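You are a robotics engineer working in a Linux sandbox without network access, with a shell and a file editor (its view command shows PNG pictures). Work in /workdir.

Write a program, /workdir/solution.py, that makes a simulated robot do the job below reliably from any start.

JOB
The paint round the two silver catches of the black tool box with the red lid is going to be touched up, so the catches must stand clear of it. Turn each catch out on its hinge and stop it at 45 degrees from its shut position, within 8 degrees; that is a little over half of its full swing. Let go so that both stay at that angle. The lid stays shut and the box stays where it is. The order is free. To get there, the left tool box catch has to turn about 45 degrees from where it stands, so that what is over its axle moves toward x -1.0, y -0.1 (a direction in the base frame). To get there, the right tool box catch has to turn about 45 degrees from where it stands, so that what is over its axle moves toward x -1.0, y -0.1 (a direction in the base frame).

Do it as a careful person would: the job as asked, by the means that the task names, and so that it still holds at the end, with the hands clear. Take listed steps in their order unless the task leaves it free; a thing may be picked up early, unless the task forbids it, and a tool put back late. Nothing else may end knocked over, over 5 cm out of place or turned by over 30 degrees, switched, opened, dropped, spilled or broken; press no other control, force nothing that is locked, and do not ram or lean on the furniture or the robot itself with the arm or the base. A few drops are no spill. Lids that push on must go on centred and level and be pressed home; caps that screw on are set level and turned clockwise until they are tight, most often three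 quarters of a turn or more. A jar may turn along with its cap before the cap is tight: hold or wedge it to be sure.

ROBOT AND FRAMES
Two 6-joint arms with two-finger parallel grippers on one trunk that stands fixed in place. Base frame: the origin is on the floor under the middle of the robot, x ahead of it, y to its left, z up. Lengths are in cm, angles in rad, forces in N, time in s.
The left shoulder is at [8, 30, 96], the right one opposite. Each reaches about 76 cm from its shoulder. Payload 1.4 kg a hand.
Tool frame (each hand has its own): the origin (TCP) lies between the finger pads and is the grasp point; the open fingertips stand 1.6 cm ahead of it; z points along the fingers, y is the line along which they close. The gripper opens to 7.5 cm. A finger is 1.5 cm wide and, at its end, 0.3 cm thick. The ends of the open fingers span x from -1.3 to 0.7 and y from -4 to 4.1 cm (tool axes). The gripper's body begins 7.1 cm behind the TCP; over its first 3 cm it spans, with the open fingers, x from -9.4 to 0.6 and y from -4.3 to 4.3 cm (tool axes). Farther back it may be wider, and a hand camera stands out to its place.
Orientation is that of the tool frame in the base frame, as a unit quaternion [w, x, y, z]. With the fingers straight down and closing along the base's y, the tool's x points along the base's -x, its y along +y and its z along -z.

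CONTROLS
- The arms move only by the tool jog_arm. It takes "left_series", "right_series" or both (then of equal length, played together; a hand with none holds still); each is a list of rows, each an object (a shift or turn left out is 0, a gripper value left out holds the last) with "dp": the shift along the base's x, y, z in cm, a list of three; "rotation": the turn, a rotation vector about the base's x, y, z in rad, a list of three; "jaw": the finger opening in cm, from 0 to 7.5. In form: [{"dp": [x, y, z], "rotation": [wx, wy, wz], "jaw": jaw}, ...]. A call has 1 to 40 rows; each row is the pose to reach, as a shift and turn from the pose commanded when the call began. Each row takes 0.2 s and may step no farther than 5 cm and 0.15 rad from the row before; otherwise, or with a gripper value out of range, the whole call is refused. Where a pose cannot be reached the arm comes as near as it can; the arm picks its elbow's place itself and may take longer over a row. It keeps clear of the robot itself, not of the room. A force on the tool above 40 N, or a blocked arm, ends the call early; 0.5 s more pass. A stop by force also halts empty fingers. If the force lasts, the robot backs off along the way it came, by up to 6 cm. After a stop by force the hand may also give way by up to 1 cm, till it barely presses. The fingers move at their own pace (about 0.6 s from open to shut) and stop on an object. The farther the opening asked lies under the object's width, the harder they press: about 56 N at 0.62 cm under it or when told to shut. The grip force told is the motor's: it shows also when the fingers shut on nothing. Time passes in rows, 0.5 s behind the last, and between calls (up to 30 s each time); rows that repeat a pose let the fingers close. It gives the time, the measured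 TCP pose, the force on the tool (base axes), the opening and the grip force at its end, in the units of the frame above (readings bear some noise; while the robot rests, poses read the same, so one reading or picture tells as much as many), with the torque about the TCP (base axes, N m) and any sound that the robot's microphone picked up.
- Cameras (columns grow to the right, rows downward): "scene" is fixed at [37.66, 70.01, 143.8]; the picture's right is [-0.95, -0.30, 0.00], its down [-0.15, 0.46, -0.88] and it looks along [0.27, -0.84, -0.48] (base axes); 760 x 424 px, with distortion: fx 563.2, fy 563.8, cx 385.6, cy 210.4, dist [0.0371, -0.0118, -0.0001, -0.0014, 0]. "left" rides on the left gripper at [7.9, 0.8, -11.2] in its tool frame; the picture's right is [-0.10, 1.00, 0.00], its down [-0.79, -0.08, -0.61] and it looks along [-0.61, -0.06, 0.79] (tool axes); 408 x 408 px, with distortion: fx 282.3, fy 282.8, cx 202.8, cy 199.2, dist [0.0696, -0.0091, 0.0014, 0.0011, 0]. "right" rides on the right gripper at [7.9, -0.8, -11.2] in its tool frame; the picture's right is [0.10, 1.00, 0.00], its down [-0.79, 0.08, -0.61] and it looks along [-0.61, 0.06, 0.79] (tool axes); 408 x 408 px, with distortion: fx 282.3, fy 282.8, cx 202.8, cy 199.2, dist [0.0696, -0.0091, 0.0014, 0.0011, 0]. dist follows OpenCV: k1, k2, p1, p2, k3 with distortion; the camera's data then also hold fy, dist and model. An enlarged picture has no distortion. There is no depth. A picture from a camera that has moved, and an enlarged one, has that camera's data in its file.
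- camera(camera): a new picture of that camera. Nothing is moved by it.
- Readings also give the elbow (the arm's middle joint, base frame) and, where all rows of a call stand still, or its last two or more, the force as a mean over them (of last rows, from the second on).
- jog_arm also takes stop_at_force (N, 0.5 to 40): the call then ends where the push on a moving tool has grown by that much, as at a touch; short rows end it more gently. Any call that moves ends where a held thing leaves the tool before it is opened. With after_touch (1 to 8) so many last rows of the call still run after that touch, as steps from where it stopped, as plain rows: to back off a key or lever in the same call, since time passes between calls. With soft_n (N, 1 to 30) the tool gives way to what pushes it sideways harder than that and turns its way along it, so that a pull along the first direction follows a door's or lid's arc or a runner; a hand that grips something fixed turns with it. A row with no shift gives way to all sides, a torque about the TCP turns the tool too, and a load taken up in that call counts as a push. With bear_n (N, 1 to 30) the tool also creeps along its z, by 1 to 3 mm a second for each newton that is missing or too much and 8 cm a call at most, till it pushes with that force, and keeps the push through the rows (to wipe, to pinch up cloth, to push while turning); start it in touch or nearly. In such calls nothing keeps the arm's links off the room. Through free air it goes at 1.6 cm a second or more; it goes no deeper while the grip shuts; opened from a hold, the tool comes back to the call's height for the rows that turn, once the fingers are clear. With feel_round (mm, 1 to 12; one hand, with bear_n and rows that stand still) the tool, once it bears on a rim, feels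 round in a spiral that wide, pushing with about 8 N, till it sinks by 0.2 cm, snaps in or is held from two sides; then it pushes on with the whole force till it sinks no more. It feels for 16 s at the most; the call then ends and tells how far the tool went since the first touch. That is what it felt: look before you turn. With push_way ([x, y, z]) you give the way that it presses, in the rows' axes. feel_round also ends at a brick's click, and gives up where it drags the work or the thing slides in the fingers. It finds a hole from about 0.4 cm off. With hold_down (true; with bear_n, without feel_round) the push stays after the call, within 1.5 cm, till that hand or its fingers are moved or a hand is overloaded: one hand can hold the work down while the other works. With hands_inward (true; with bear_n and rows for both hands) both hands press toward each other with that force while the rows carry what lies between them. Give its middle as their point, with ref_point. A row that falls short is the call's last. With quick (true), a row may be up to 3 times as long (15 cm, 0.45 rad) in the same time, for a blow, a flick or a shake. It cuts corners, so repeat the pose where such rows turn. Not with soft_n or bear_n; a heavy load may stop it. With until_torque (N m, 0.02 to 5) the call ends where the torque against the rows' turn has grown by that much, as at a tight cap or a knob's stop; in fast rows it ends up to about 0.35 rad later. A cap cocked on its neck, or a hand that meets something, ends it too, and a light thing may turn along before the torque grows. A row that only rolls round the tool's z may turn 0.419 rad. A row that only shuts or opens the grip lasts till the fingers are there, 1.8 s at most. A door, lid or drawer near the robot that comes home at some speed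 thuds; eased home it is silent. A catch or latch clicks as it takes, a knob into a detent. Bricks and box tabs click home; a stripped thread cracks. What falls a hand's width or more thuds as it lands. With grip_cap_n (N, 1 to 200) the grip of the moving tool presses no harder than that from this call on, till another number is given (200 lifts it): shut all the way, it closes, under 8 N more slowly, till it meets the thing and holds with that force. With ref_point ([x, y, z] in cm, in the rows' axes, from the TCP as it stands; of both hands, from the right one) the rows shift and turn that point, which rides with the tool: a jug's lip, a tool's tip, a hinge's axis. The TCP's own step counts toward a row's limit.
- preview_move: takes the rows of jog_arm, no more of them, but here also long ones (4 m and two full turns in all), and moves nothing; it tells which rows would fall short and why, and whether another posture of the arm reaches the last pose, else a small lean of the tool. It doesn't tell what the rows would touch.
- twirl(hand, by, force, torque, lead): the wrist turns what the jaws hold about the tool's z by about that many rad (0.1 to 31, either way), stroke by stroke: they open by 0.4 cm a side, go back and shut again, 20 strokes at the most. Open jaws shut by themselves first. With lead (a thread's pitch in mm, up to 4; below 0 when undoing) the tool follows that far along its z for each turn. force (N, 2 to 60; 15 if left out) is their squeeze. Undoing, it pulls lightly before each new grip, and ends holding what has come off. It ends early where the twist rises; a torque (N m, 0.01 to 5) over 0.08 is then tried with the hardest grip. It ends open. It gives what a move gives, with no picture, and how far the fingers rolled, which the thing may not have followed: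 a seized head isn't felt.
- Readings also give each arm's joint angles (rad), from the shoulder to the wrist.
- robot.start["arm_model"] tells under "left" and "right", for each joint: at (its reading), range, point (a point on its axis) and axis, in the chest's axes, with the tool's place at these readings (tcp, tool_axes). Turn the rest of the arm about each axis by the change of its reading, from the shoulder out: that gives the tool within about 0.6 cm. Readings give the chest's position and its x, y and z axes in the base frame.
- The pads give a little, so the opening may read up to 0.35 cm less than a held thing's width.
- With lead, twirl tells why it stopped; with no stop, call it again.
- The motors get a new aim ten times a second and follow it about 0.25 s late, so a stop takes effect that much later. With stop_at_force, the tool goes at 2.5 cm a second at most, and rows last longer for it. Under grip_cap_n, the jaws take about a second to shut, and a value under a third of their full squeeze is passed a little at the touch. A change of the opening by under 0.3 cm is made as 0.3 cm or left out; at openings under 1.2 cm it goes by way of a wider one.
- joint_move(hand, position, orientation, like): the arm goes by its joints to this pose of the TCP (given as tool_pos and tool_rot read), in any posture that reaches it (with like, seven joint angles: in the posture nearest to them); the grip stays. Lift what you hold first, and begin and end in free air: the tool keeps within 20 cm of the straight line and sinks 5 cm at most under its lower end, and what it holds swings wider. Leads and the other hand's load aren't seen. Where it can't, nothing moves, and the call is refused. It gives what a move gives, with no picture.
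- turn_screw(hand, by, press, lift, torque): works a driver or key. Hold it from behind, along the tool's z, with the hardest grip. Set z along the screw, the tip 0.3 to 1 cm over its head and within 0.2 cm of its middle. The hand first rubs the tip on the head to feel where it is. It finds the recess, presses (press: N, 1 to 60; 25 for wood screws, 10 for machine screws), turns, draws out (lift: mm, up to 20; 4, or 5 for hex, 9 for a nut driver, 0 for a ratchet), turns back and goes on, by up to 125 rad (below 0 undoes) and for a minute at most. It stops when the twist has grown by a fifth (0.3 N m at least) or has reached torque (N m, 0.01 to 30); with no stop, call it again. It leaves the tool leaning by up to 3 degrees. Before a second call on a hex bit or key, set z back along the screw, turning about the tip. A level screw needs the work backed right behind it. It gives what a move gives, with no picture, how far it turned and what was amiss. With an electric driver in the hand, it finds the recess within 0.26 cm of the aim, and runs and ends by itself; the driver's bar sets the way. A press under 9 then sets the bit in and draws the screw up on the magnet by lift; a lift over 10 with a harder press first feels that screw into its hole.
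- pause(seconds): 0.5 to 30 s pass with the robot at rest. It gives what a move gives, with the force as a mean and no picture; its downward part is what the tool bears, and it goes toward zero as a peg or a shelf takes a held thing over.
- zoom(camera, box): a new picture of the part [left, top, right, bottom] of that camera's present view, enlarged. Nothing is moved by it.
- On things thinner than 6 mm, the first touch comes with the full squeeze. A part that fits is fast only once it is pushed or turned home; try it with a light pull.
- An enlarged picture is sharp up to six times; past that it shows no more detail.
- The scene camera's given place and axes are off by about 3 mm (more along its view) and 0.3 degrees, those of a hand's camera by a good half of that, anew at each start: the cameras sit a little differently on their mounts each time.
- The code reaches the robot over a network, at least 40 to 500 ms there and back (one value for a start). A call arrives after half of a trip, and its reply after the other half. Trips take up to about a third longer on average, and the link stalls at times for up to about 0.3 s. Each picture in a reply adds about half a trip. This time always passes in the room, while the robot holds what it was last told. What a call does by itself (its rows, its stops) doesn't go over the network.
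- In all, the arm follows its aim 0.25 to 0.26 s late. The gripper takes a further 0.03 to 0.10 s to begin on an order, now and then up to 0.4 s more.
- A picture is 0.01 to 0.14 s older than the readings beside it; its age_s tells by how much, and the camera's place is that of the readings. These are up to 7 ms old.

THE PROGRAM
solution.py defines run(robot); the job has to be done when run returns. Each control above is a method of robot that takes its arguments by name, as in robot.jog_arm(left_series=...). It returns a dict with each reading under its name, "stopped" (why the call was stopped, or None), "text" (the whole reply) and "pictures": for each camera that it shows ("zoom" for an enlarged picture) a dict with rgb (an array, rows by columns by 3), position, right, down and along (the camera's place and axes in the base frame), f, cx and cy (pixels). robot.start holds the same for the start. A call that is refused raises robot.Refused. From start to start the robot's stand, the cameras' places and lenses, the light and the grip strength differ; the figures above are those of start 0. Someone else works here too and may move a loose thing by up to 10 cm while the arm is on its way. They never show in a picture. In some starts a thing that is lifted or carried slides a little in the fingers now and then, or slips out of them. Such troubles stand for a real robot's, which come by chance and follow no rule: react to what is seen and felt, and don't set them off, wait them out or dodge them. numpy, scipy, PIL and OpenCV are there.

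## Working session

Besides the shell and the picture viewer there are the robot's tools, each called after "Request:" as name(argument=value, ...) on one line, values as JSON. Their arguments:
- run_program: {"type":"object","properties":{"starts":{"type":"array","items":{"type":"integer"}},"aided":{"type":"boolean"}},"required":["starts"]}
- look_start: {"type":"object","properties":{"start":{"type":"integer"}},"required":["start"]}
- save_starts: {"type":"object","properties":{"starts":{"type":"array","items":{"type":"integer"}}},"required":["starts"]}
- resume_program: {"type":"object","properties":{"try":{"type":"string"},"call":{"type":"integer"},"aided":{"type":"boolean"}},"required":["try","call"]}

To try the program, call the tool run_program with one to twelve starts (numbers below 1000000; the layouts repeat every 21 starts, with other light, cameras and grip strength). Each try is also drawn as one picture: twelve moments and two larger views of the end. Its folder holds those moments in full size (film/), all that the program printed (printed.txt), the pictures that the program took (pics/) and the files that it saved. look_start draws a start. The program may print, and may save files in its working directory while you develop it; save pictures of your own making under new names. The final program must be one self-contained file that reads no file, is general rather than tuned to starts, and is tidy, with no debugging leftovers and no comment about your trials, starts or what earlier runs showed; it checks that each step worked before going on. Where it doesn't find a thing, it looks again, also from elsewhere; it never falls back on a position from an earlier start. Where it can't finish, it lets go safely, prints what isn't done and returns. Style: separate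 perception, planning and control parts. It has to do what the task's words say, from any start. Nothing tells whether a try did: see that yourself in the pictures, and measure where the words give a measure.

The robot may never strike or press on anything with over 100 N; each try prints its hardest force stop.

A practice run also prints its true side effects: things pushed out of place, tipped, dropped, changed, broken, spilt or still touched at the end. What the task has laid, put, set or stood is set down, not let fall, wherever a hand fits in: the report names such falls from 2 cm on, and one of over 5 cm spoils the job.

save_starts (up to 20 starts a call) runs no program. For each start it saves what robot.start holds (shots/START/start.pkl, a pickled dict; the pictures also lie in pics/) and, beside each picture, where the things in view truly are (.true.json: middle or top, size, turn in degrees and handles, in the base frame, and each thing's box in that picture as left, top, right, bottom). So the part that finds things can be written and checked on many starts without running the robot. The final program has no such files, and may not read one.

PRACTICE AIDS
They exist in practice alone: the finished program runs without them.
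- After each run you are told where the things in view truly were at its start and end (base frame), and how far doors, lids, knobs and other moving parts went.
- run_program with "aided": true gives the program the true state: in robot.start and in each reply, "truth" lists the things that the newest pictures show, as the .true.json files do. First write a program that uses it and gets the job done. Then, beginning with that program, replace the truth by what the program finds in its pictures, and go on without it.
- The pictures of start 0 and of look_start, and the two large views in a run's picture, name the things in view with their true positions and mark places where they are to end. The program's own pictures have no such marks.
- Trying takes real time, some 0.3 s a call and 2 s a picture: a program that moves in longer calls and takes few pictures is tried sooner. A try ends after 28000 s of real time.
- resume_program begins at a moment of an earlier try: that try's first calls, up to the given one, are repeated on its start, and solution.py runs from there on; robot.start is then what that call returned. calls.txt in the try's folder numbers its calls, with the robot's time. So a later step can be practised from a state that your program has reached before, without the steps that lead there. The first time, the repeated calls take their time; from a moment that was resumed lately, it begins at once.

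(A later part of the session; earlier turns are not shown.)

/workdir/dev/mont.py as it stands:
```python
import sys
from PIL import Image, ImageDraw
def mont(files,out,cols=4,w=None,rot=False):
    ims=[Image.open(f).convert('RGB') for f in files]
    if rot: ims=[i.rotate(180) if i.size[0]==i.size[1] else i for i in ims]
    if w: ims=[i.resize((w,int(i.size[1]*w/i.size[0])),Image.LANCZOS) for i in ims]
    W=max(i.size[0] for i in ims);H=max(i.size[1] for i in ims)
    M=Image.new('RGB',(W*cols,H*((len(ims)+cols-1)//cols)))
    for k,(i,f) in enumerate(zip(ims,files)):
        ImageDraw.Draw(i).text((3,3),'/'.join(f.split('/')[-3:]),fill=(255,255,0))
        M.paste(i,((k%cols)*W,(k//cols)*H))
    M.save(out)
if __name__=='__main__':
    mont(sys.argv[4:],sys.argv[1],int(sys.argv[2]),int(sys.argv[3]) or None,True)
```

View /tmp/a.png

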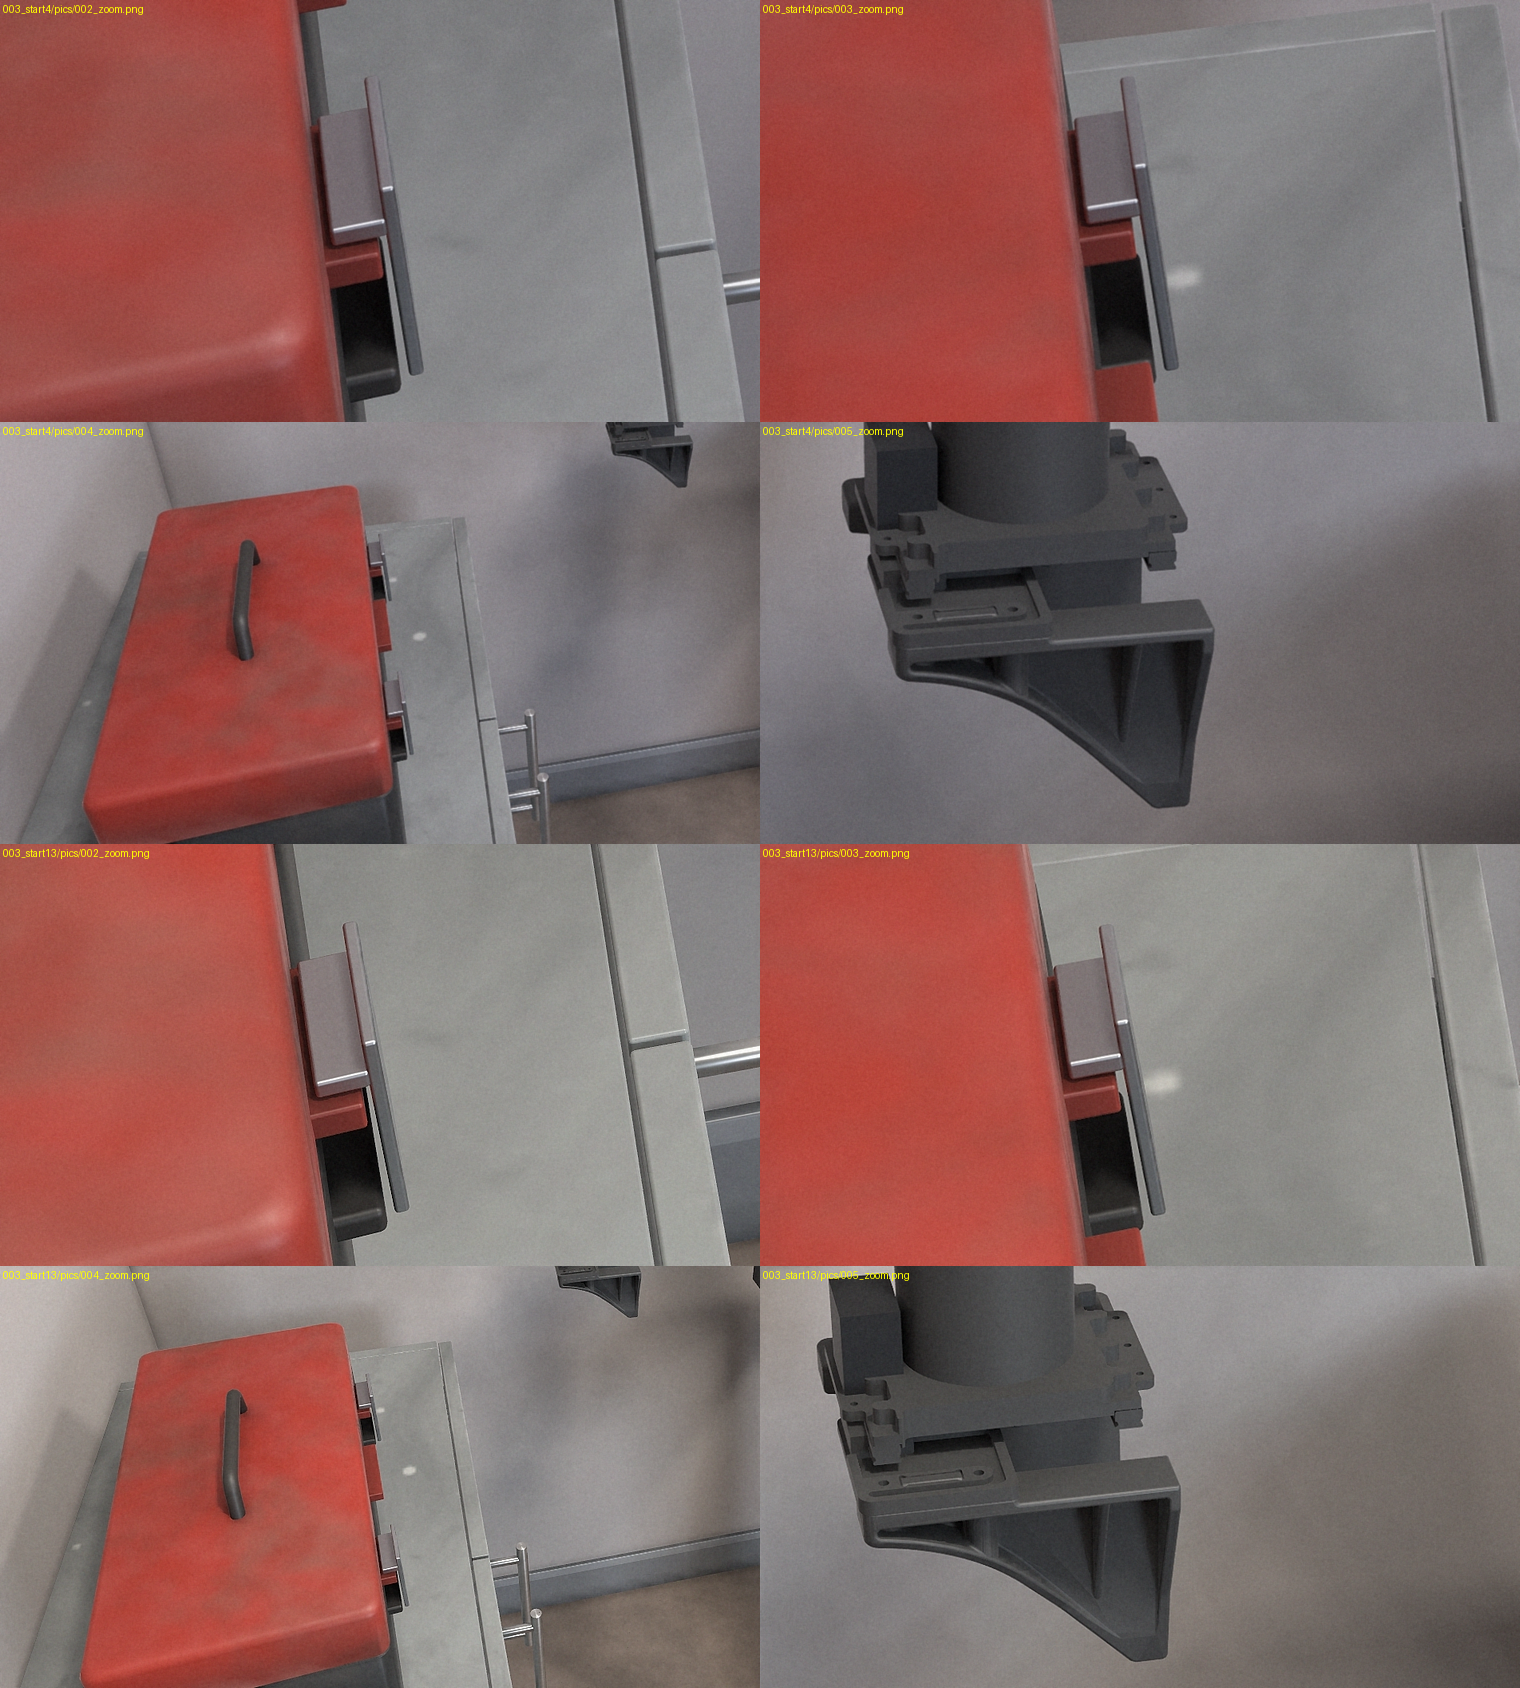

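View /tmp/b.png

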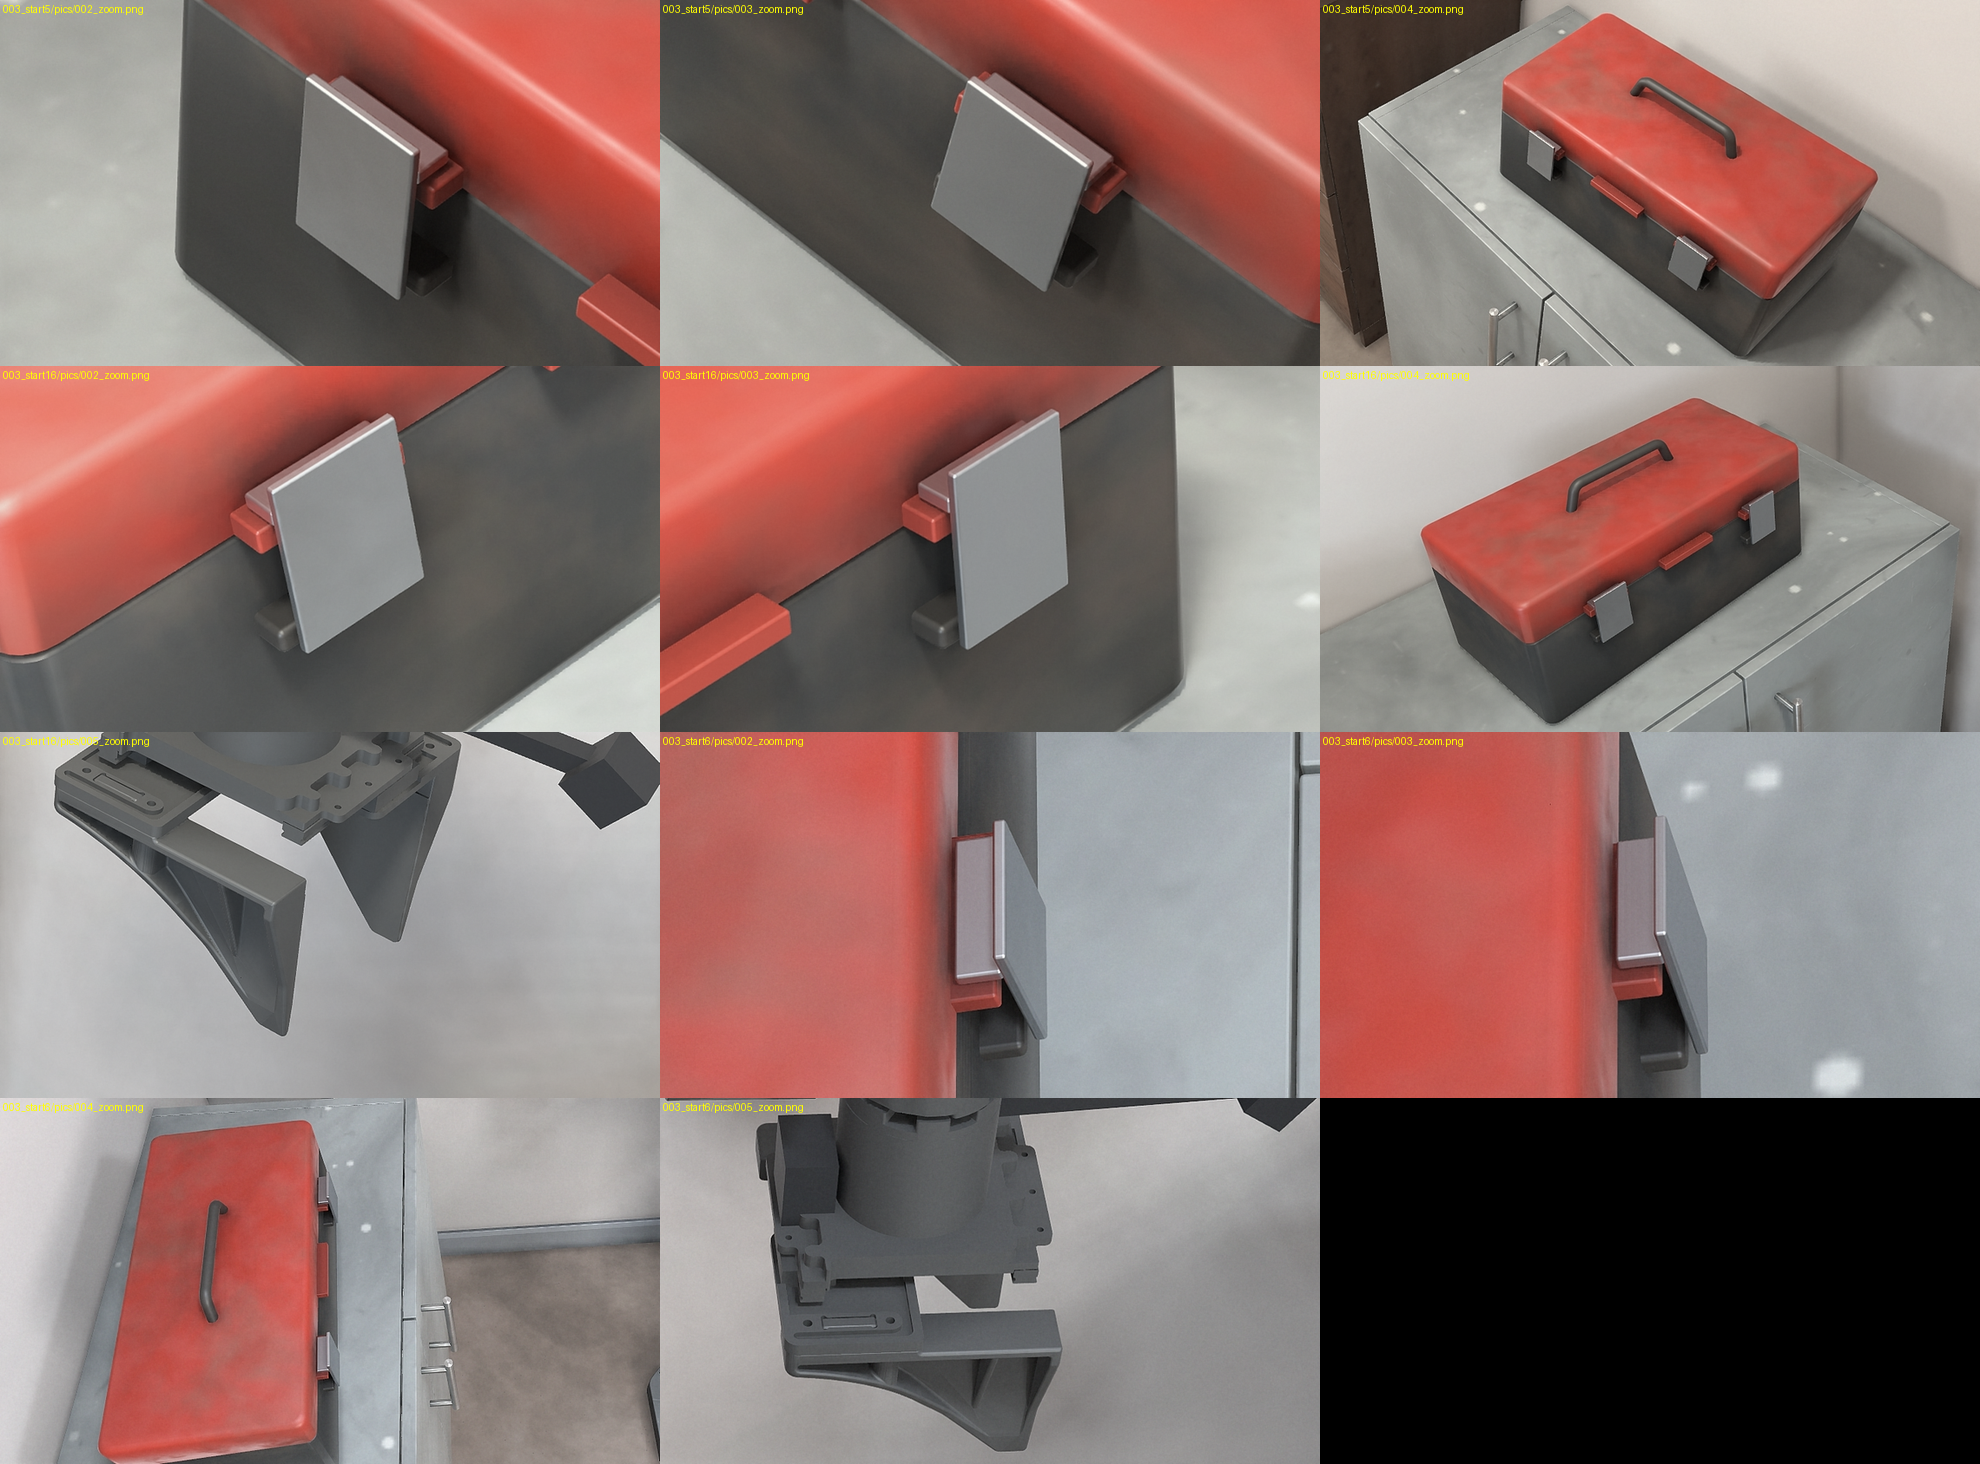

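```bash
cd /workdir; cat > dev/ba.py <<'EOF'
import numpy as np,pickle,json
from scipy.optimize import least_squares
from scipy.spatial.transform import Rotation as Rot
def load(run,name):
    c=json.load(open(f'runs/{run}/pics/{name}.json')); return c
org={0:[77.05,7.22,89.1],6:[77.05,7.22,89.1],4:[77.05,2.22,89.1],5:[72.05,2.22,89.1],13:[72.05,2.22,89.1],16:[72.05,2.22,89.1]}
Rb=Rot.from_euler('z',4,degrees=True)
k=760/660
names=dict(pf=-0.75,pb=-0.45,p0=0,p1=5.9,pw=1.8,hx=0.7,h0=4.6,h1=5.0,hw=1.6,lx=-0.3,l0=3.8,l1=4.4,lw=2.0,bf=1.0,kx=-.3,k0=-.3,k1=.3,kw=2.0)
obs=[] # start, run, pic, (u,v), lambda
def add(s,run,pic,c,uv,x,y,z): obs.append((s,load(run,pic),c,np.array(uv,float),x,y,z))
# start 16 (montage scale 660)
for pic,c,ox,pts in (('002_zoom',11,0,[(274,491),(395,419),(423,576),(307,653),(246,494),(247,505),(232,511),(231,533),(260,554),(259,532)]),('003_zoom',-11,660,[(955,477),(1059,414),(1067,583),(967,649),(919,485),(919,497),(903,502),(903,526),(936,544),(935,519)])):
    sp=[('pf','pw','p1'),('pf','-pw','p1'),('pf','-pw','p0'),('pf','pw','p0'),('hx','hw','h1'),('hx','hw','h0'),('bf','lw','l1'),('bf','lw','l0'),('lx','lw','l0'),('lx','lw','l1')]
    for p,q in zip(pts,sp): add(16,'003_start16',pic,c,((p[0]-ox)*k,(p[1]-366)*k),*q)
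for pic,c,ox,pts in (('002_zoom',11,0,[(307,77),(414,154),(399,299),(296,222),(448,152),(463,168),(433,209)]),('003_zoom',-11,660,[(968,81),(1088,168),(1046,292),(931,206),(1113,157),(1127,171),(1094,213)])):
    sp=[('pf','pw','p1'),('pf','-pw','p1'),('pf','-pw','p0'),('pf','pw','p0'),('hx','-hw','h1'),('bf','-lw','l1'),('lx','-lw','l0')]
    for p,q in zip(pts,sp): add(5,'003_start5',pic,c,((p[0]-ox)*k,p[1]*k),*q)
for pic,c,ox,pts in (('002_zoom',11,0,[(379,76),(365,78),(394,187),(382,189),(424,374),(410,376),(320,116),(333,231),(335,246),(384,277),(330,288),(401,390)]),('003_zoom',-11,760,[(1133,76),(1121,78),(1147,164),(1136,165),(1179,369),(1166,371),(1075,118),(1087,208),(1089,223),(1137,260),(1085,266)])):
    sp=[('pf','-pw','p1'),('pb','-pw','p1'),('pf','pw','p1'),('pb','pw','p1'),('pf','pw','p0'),('pb','pw','p0'),('hx','-hw','h1'),('hx','hw','h1'),('hx','hw','h0'),('lx','lw','l0'),('bf','lw','l0'),('kx','kw','k0')]
    for p,q in zip(pts,sp): add(4,'003_start4',pic,c,((p[0]-ox),p[1]),*q)
for pic,c,ox,pts in (('001_zoom',11,0,[(346,181),(418,88),(443,258),(375,356),(299,201),(300,214),(286,247),(331,257),(306,351),(348,363),(346,342)]),('002_zoom',-11,760,[(1121,155),(1173,87),(1187,258),(1136,331),(1074,177),(1074,191),(1061,222),(1105,230),(1073,329),(1113,337),(1112,318)])):
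    sp=[('pf','pw','p1'),('pf','-pw','p1'),('pf','-pw','p0'),('pf','pw','p0'),('hx','hw','h1'),('hx','hw','h0'),('bf','lw','l0'),('lx','lw','l0'),('bf','kw','k0'),('kx','kw','k0'),('kx','kw','k1')]
    for p,q in zip(pts,sp): add(0,'002_start0',pic,c,((p[0]-ox),p[1]),*q)
S=[0,4,5,16]; N=list(names)
def res(v):
    d=dict(zip(N,v)); r=[]
    for s,c,y0,uv,x,y,z in obs:
        e=v[len(N)+6*S.index(s):][:6]
        P=np.array([d[x],y0+(-d[y[1:]] if y[0]=='-' else d[y]),d[z]])
        W=Rb.apply(P)+org[s]
        q=Rot.from_rotvec(np.radians(e[3:])).apply(W-np.array(c['position'])-e[:3])
        zz=q@c['along']
        r+=[c['cx']+c['f']*(q@c['right'])/zz-uv[0],c['cy']+c['f']*(q@c['down'])/zz-uv[1]]
    return np.r_[np.array(r)/1.5,v[len(N):]/0.3]
o=least_squares(res,np.r_[list(names.values()),np.zeros(24)],loss='soft_l1')
print({n:round(x,2) for n,x in zip(N,o.x)}); print(o.x[len(N):].reshape(-1,6).round(2)); print(np.std(o.fun))
EOF
python3 dev/ba.py
```

```text
{'pf': np.float64(-0.84), 'pb': np.float64(-0.55), 'p0': np.float64(0.07), 'p1': np.float64(5.89), 'pw': np.float64(1.97), 'hx': np.float64(0.63), 'h0': np.float64(4.54), 'h1': np.float64(4.96), 'hw': np.float64(1.97), 'lx': np.float64(-0.31), 'l0': np.float64(3.65), 'l1': np.float64(4.43), 'lw': np.float64(2.34), 'bf': np.float64(0.91), 'kx': np.float64(-0.29), 'k0': np.float64(0.08), 'k1': np.float64(0.72), 'kw': np.float64(2.35)}
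[[-0.04  0.01 -0.05  0.03 -0.22 -0.03]
 [ 0.18 -0.38 -0.21  0.06 -0.05  0.09]
 [-0.38 -0.16  0.38 -0.01 -0.22 -0.33]
 [ 0.16  0.17 -0.02 -0.23 -0.42 -0.14]]
0.6646422342542041
```

```bash
cd /workdir; cat > dev/fit0.py <<'EOF'
import numpy as np, cv2, json, itertools
from scipy.ndimage import map_coordinates, gaussian_filter1d
from scipy.spatial.transform import Rotation as Rot
from scipy.optimize import least_squares
from PIL import Image
RED,BLACK,SILVER,ROOM=0,1,2,3
D=dict(pf=-0.82,pb=-0.52,p0=0.03,p1=5.93,pw=2.0,hx=0.65,h0=4.54,h1=4.96,lx=-0.31,l0=3.65,l1=4.43,lw=2.35,bf=0.91,
 bb=19.,bw=17.,top=8.,bot=-7.,r=0.8,tx=-0.6,tw=3.5,t1=4.4,cy=11.,k0=0.05,k1=0.72,rb=0.5,ins=0.0)
def parts(d,ang):
    P=[(RED,[d['bf'],-d['bw'],d['l0']],[d['bb'],d['bw'],d['top']],d['r'],0,0.),
       (BLACK,[d['bf']+d['ins'],-d['bw']+d['ins'],d['bot']],[d['bb']-d['ins'],d['bw']-d['ins'],d['l0']],d['rb'],1,0.),
       (RED,[d['tx'],-d['tw'],d['l0']],[d['bf'],d['tw'],d['t1']],0.1,None,0.)]
    for c,a in zip((d['cy'],-d['cy']),ang):
        P+=[(SILVER,[d['pf'],c-d['pw'],d['p0']],[d['pb'],c+d['pw'],d['p1']],0.08,None,a),
            (SILVER,[d['pb'],c-d['pw'],d['h0']],[d['hx'],c+d['pw'],d['h1']],0.08,None,a),
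            (RED,[d['lx'],c-d['lw'],d['l0']],[d['bf'],c+d['lw'],d['l1']],0.1,None,0.),
            (BLACK,[d['lx'],c-d['lw'],d['k0']],[d['bf'],c+d['lw'],d['k1']],0.1,None,0.)]
    return [(m,np.array(a,float),np.array(b,float),r,s,Rot.from_rotvec([0,-t,0]).as_matrix()) for m,a,b,r,s,t in P]
def edge_pts(P,eye,spec=None):
    """spec: list of (part, axis, s1, s2, ts)"""
    out=[];sp=[]
    if spec is None:
        spec=[(i,ax,s1,s2,None) for i in range(len(P)) for ax in range(3) for s1 in (0,1) for s2 in (0,1)]
        new=True
    else: new=False
    for i,ax,s1,s2,ts in spec:
        m,lo,hi,r,sharp,R=P[i]; e=eye@R
        a,b=[k for k in range(3) if k!=ax]
        rr=0. if (sharp is not None and b==2 and s2==sharp) else r
        p=np.zeros(3); p[a]=hi[a]-rr if s1 else lo[a]+rr; p[b]=hi[b]-rr if s2 else lo[b]+rr
        sa,sb=2*s1-1,2*s2-1
        va,vb=e[a]-p[a],e[b]-p[b]
        if new:
            if (va*sa>0)==(vb*sb>0): continue
            L=hi[ax]-lo[ax]-2*r
            n=int(L/(0.25 if i>2 else 0.5))
            if n<2: continue
            ts=(np.arange(n)+.5)/n
        nrm=np.zeros(3); nrm[a]=sa*abs(vb); nrm[b]=sb*abs(va); nrm/=np.linalg.norm(nrm)
        q=np.tile(p+rr*nrm,(len(ts),1)); q[:,ax]=lo[ax]+r+ts*(hi[ax]-lo[ax]-2*r)
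        out.append((q@R.T,np.tile(R@nrm,(len(ts),1)),np.tile(R[:,ax],(len(ts),1)),np.full(len(ts),i))); sp.append((i,ax,s1,s2,ts))
    return [np.concatenate(x) for x in zip(*out)],sp
def cast(P,eye,Q,skip):
    best=np.full(len(Q),np.inf); mat=np.full(len(Q),ROOM)
    for i,(m,lo,hi,r,s,R) in enumerate(P):
        e=eye@R; d=(Q-eye)@R; d[np.abs(d)<1e-9]=1e-9
        t0=(lo-e)/d;t1=(hi-e)/d
        tn=np.minimum(t0,t1).max(1); tf=np.maximum(t0,t1).min(1)
        h=(tn<tf)&(tn>0)&(tn<best)&(skip!=i)
        best[h]=tn[h]; mat[h]=m
    return best,mat
class V:
    def __init__(s,png):
        c=json.load(open(png[:-4]+'.json')); im=np.array(Image.open(png).convert('RGB'))
        s.f=np.array([c['f'],c.get('fy',c['f'])]);s.c=np.array([c['cx'],c['cy']])
        if 'dist' in c and c['dist'] is not None:
            K=np.array([[s.f[0],0,s.c[0]],[0,s.f[1],s.c[1]],[0,0,1]]); im=cv2.undistort(im,K,np.array(c['dist'],float))
        s.im=im; s.pos=np.array(c['position']); s.R=np.array([c['right'],c['down'],c['along']]).T
        f=cv2.GaussianBlur(im.astype(np.float32),(0,0),0.7); s.red=f[...,0]-f[...,1]; s.g=f[...,1]
    def proj(s,Q,eye,R):
        q=(Q-eye)@R; return q[:,:2]/q[:,2:]*s.f+s.c
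def match(v,P,eye,R,rng):
    (Q,N,T,I),spec=edge_pts(P,eye)
    own=np.array([p[0] for p in P])[I]
    px=np.linalg.norm(Q-eye,axis=1,keepdims=True)/v.f[0]
    ti,_=cast(P,eye,Q-N*px*1.0,I); to,mo=cast(P,eye,Q+N*px*1.5,I); _,mo2=cast(P,eye,Q+N*px*3,I)
    u=v.proj(Q,eye,R); t=v.proj(Q+0.01*T,eye,R)-u; t/=np.linalg.norm(t,axis=1,keepdims=True)
    n=np.c_[t[:,1],-t[:,0]]; n*=np.sign(((v.proj(Q+0.01*N,eye,R)-u)*n).sum(1))[:,None]
    H,W=v.g.shape
    ok=(ti>0.985)&(to>0.985)&(mo!=own)&(mo==mo2)&(u[:,0]>rng+3)&(u[:,0]<W-rng-4)&(u[:,1]>rng+3)&(u[:,1]<H-rng-4)&~((own==SILVER)&(mo==ROOM))
    o=np.arange(-rng,rng+.1,.5)
    g=u[:,None,None]+n[:,None,None]*o[None,:,None,None]+t[:,None,None]*np.array([-1,0,1])[None,None,:,None]
    sm=lambda im: map_coordinates(im,[g[...,1],g[...,0]],order=1,mode='nearest').mean(2)
    isred=(own==RED)|(mo==RED)
    prof=np.where(isred[:,None],sm(v.red)*np.where(own==RED,-1,1)[:,None],sm(v.g)*np.where(own==BLACK,1,-1)[:,None])
    dv=gaussian_filter1d(prof,1.5,axis=1,order=1,mode='nearest')*2
    k=np.clip((dv*np.exp(-.5*(o/rng)**2)).argmax(1),1,len(o)-2); r=np.arange(len(k))
    a,b,c=dv[r,k-1],dv[r,k],dv[r,k+1]
    off=o[k]+.5*np.clip(.5*(a-c)/np.minimum(a-2*b+c,-1e-6),-1,1)
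    found=ok&(b>4)
    return spec,u+n*off[:,None],n,ok,found,u
def draw(v,m,out,sc=2):
    spec,uu,n,ok,found,u=m
    im=cv2.resize(v.im,None,fx=sc,fy=sc,interpolation=cv2.INTER_CUBIC)
    for p,o,f,q in zip(u,ok,found,uu):
        if o: cv2.circle(im,tuple(np.round((p+.5)*sc-.5).astype(int)),1,(0,255,0) if f and np.linalg.norm(p-q)<1 else (0,0,255),-1)
    Image.fromarray(im).save(out)
if __name__=='__main__':
    org={0:[77.05,7.22,89.1],6:[77.05,7.22,89.1],4:[77.05,2.22,89.1],5:[72.05,2.22,89.1],13:[72.05,2.22,89.1],16:[72.05,2.22,89.1]}
    Rb=Rot.from_euler('z',4,degrees=True).as_matrix()
    for s in (5,16,4,6):
        v=V(f'runs/003_start{s}/pics/004_zoom.png')
        draw(v,match(v,parts(D,(0,0)),(v.pos-org[s])@Rb,Rb.T@v.R,4),f'/tmp/o{s}.png',1)
EOF
python3 dev/fit0.py; python3 dev/mont.py /tmp/a.png 2 0 /tmp/o{5,16,4,6}.png
```

```text
(no output)
```

View /tmp/a.png

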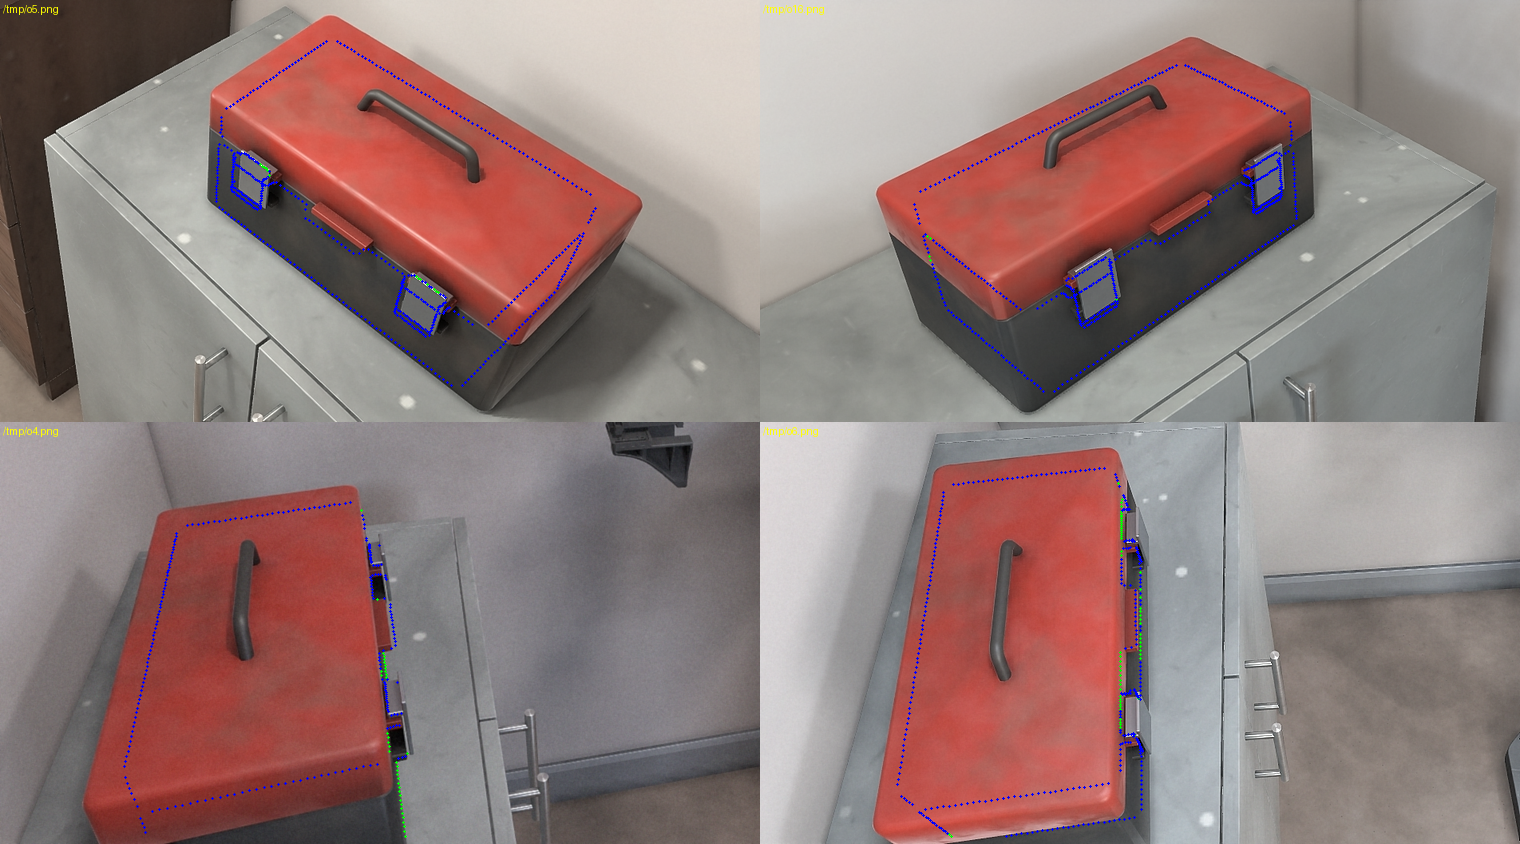

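```bash
cd /workdir; cat > dev/fit1.py <<'EOF'
import sys; sys.path.insert(0,'dev')
from fit0 import *
import glob
D.update(bw=20,bb=21,top=8.2,bot=-7.5,tx=-0.4)
org={0:[77.05,7.22,89.1],6:[77.05,7.22,89.1],4:[77.05,2.22,89.1],5:[72.05,2.22,89.1],13:[72.05,2.22,89.1],16:[72.05,2.22,89.1]}
Rb=Rot.from_euler('z',4,degrees=True).as_matrix()
S=[0,4,5,16,6,13]
E=np.zeros((6,6)); E[:4]=[[-0.04,0.01,-0.05,0.03,-0.22,-0.03],[0.18,-0.38,-0.21,0.06,-0.05,0.09],[-0.38,-0.16,0.38,-0.01,-0.22,-0.33],[0.16,0.17,-0.02,-0.23,-0.42,-0.14]]
views=[]
for k,s in enumerate(S):
    fs=[f'runs/002_start0/pics/00{i}_zoom.png' for i in (1,2,3)] if s==0 else [f'runs/003_start{s}/pics/00{i}_zoom.png' for i in (2,3,4)]
    views+=[(k,V(f),j==2) for j,f in enumerate(fs)]
def pose(k,v,E):
    e=E[k]; return (v.pos+e[:3]-org[S[k]])@Rb, Rb.T@Rot.from_rotvec(np.radians(e[3:])).inv().as_matrix()@v.R
for it,rng in enumerate((14,10,6,4,4,3,3,3)):
    N=['bb','bw','top','bot'] if it<3 else [n for n in D if n not in ('cy',)]
    P=parts(D,(0,0))
    use=[(k,v,match(v,P,*pose(k,v,E),rng if w else rng+2)) for k,v,w in views if w or it>=2]
    def res(x):
        d=dict(D); d.update(zip(N,x)); P=parts(d,(0,0)); e=x[len(N):].reshape(6,6); r=[]
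        for k,v,(spec,uu,n,ok,f,u) in use:
            eye,R=pose(k,v,e); Q=edge_pts(P,eye,spec)[0][0]
            r.append(((v.proj(Q,eye,R)-uu)*n).sum(1)[f])
        return np.r_[np.concatenate(r),x[len(N):]/0.3,[(d[n]-D[n])/(.05 if it>=3 else 3) for n in N]]
    o=least_squares(res,np.r_[[D[n] for n in N],E.ravel()],loss='cauchy',f_scale=max(.7,rng/4),max_nfev=6)
    D.update(zip(N,o.x)); E=o.x[len(N):].reshape(6,6)
    print(rng,np.median(abs(o.fun)).round(2),{n:round(float(D[n]),2) for n in N},flush=True)
print(E.round(2))
P=parts(D,(0,0))
for i,(k,v,w) in enumerate(views): draw(v,match(v,P,*pose(k,v,E),4),f'/tmp/o{i}.png',1)
EOF
time python3 dev/fit1.py; python3 dev/mont.py /tmp/a.png 2 0 /tmp/o{0,2,6,8,9,11}.png
```

```text
14 0.78 {'bb': 20.82, 'bw': 19.99, 'top': 8.52, 'bot': -7.95}
10 0.35 {'bb': 20.64, 'bw': 19.88, 'top': 8.8, 'bot': -8.67}
6 0.56 {'bb': 20.4, 'bw': 19.74, 'top': 8.95, 'bot': -8.55}
4 0.43 {'pf': -0.85, 'pb': -0.5, 'p0': 0.09, 'p1': 5.82, 'pw': 1.98, 'hx': 0.65, 'h0': 4.42, 'h1': 5.06, 'lx': -0.27, 'l0': 3.67, 'l1': 4.48, 'lw': 2.4, 'bf': 0.93, 'bb': 20.46, 'bw': 19.81, 'top': 8.91, 'bot': -8.67, 'r': 0.81, 'tx': -0.37, 'tw': 3.49, 't1': 4.44, 'k0': 0.13, 'k1': 0.72, 'rb': 0.63, 'ins': 0.05}
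4 0.37 {'pf': -0.87, 'pb': -0.53, 'p0': 0.07, 'p1': 5.88, 'pw': 1.97, 'hx': 0.63, 'h0': 4.4, 'h1': 5.05, 'lx': -0.28, 'l0': 3.66, 'l1': 4.47, 'lw': 2.41, 'bf': 0.9, 'bb': 20.53, 'bw': 19.86, 'top': 8.87, 'bot': -8.78, 'r': 0.89, 'tx': -0.3, 'tw': 3.49, 't1': 4.44, 'k0': 0.15, 'k1': 0.72, 'rb': 0.74, 'ins': 0.05}
3 0.34 {'pf': -0.87, 'pb': -0.52, 'p0': 0.06, 'p1': 5.88, 'pw': 1.98, 'hx': 0.63, 'h0': 4.4, 'h1': 5.04, 'lx': -0.28, 'l0': 3.66, 'l1': 4.47, 'lw': 2.41, 'bf': 0.9, 'bb': 20.55, 'bw': 19.86, 'top': 8.86, 'bot': -8.78, 'r': 0.9, 'tx': -0.34, 'tw': 3.49, 't1': 4.44, 'k0': 0.15, 'k1': 0.72, 'rb': 0.76, 'ins': 0.05}
3 0.24 {'pf': -0.68, 'pb': -0.34, 'p0': 0.04, 'p1': 5.9, 'pw': 1.99, 'hx': 0.82, 'h0': 4.41, 'h1': 5.04, 'lx': -0.12, 'l0': 3.67, 'l1': 4.46, 'lw': 2.42, 'bf': 1.08, 'bb': 21.04, 'bw': 19.99, 'top': 8.79, 'bot': -9.14, 'r': 1.04, 'tx': -0.16, 'tw': 3.5, 't1': 4.44, 'k0': 0.04, 'k1': 0.72, 'rb': 1.34, 'ins': -0.03}
3 0.22 {'pf': -0.69, 'pb': -0.35, 'p0': 0.04, 'p1': 5.91, 'pw': 1.99, 'hx': 0.82, 'h0': 4.41, 'h1': 5.03, 'lx': -0.13, 'l0': 3.67, 'l1': 4.41, 'lw': 2.43, 'bf': 1.08, 'bb': 21.07, 'bw': 19.99, 'top': 8.79, 'bot': -9.14, 'r': 1.06, 'tx': -0.16, 'tw': 3.5, 't1': 4.44, 'k0': 0.05, 'k1': 0.72, 'rb': 1.32, 'ins': -0.02}
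[[-0.08  0.05 -0.13 -0.01  0.04  0.01]
 [ 0.25 -0.31 -0.23  0.09  0.04  0.09]
 [-0.16 -0.11  0.42  0.01 -0.24 -0.29]
 [ 0.24  0.11 -0.15 -0.3  -0.28 -0.11]
 [ 0.21  0.23  0.14  0.31  0.26 -0.09]
 [ 0.12  0.42  0.23  0.15 -0.11  0.2 ]]
real	1m8.429s
user	1m1.538s
sys	0m0.393s
```

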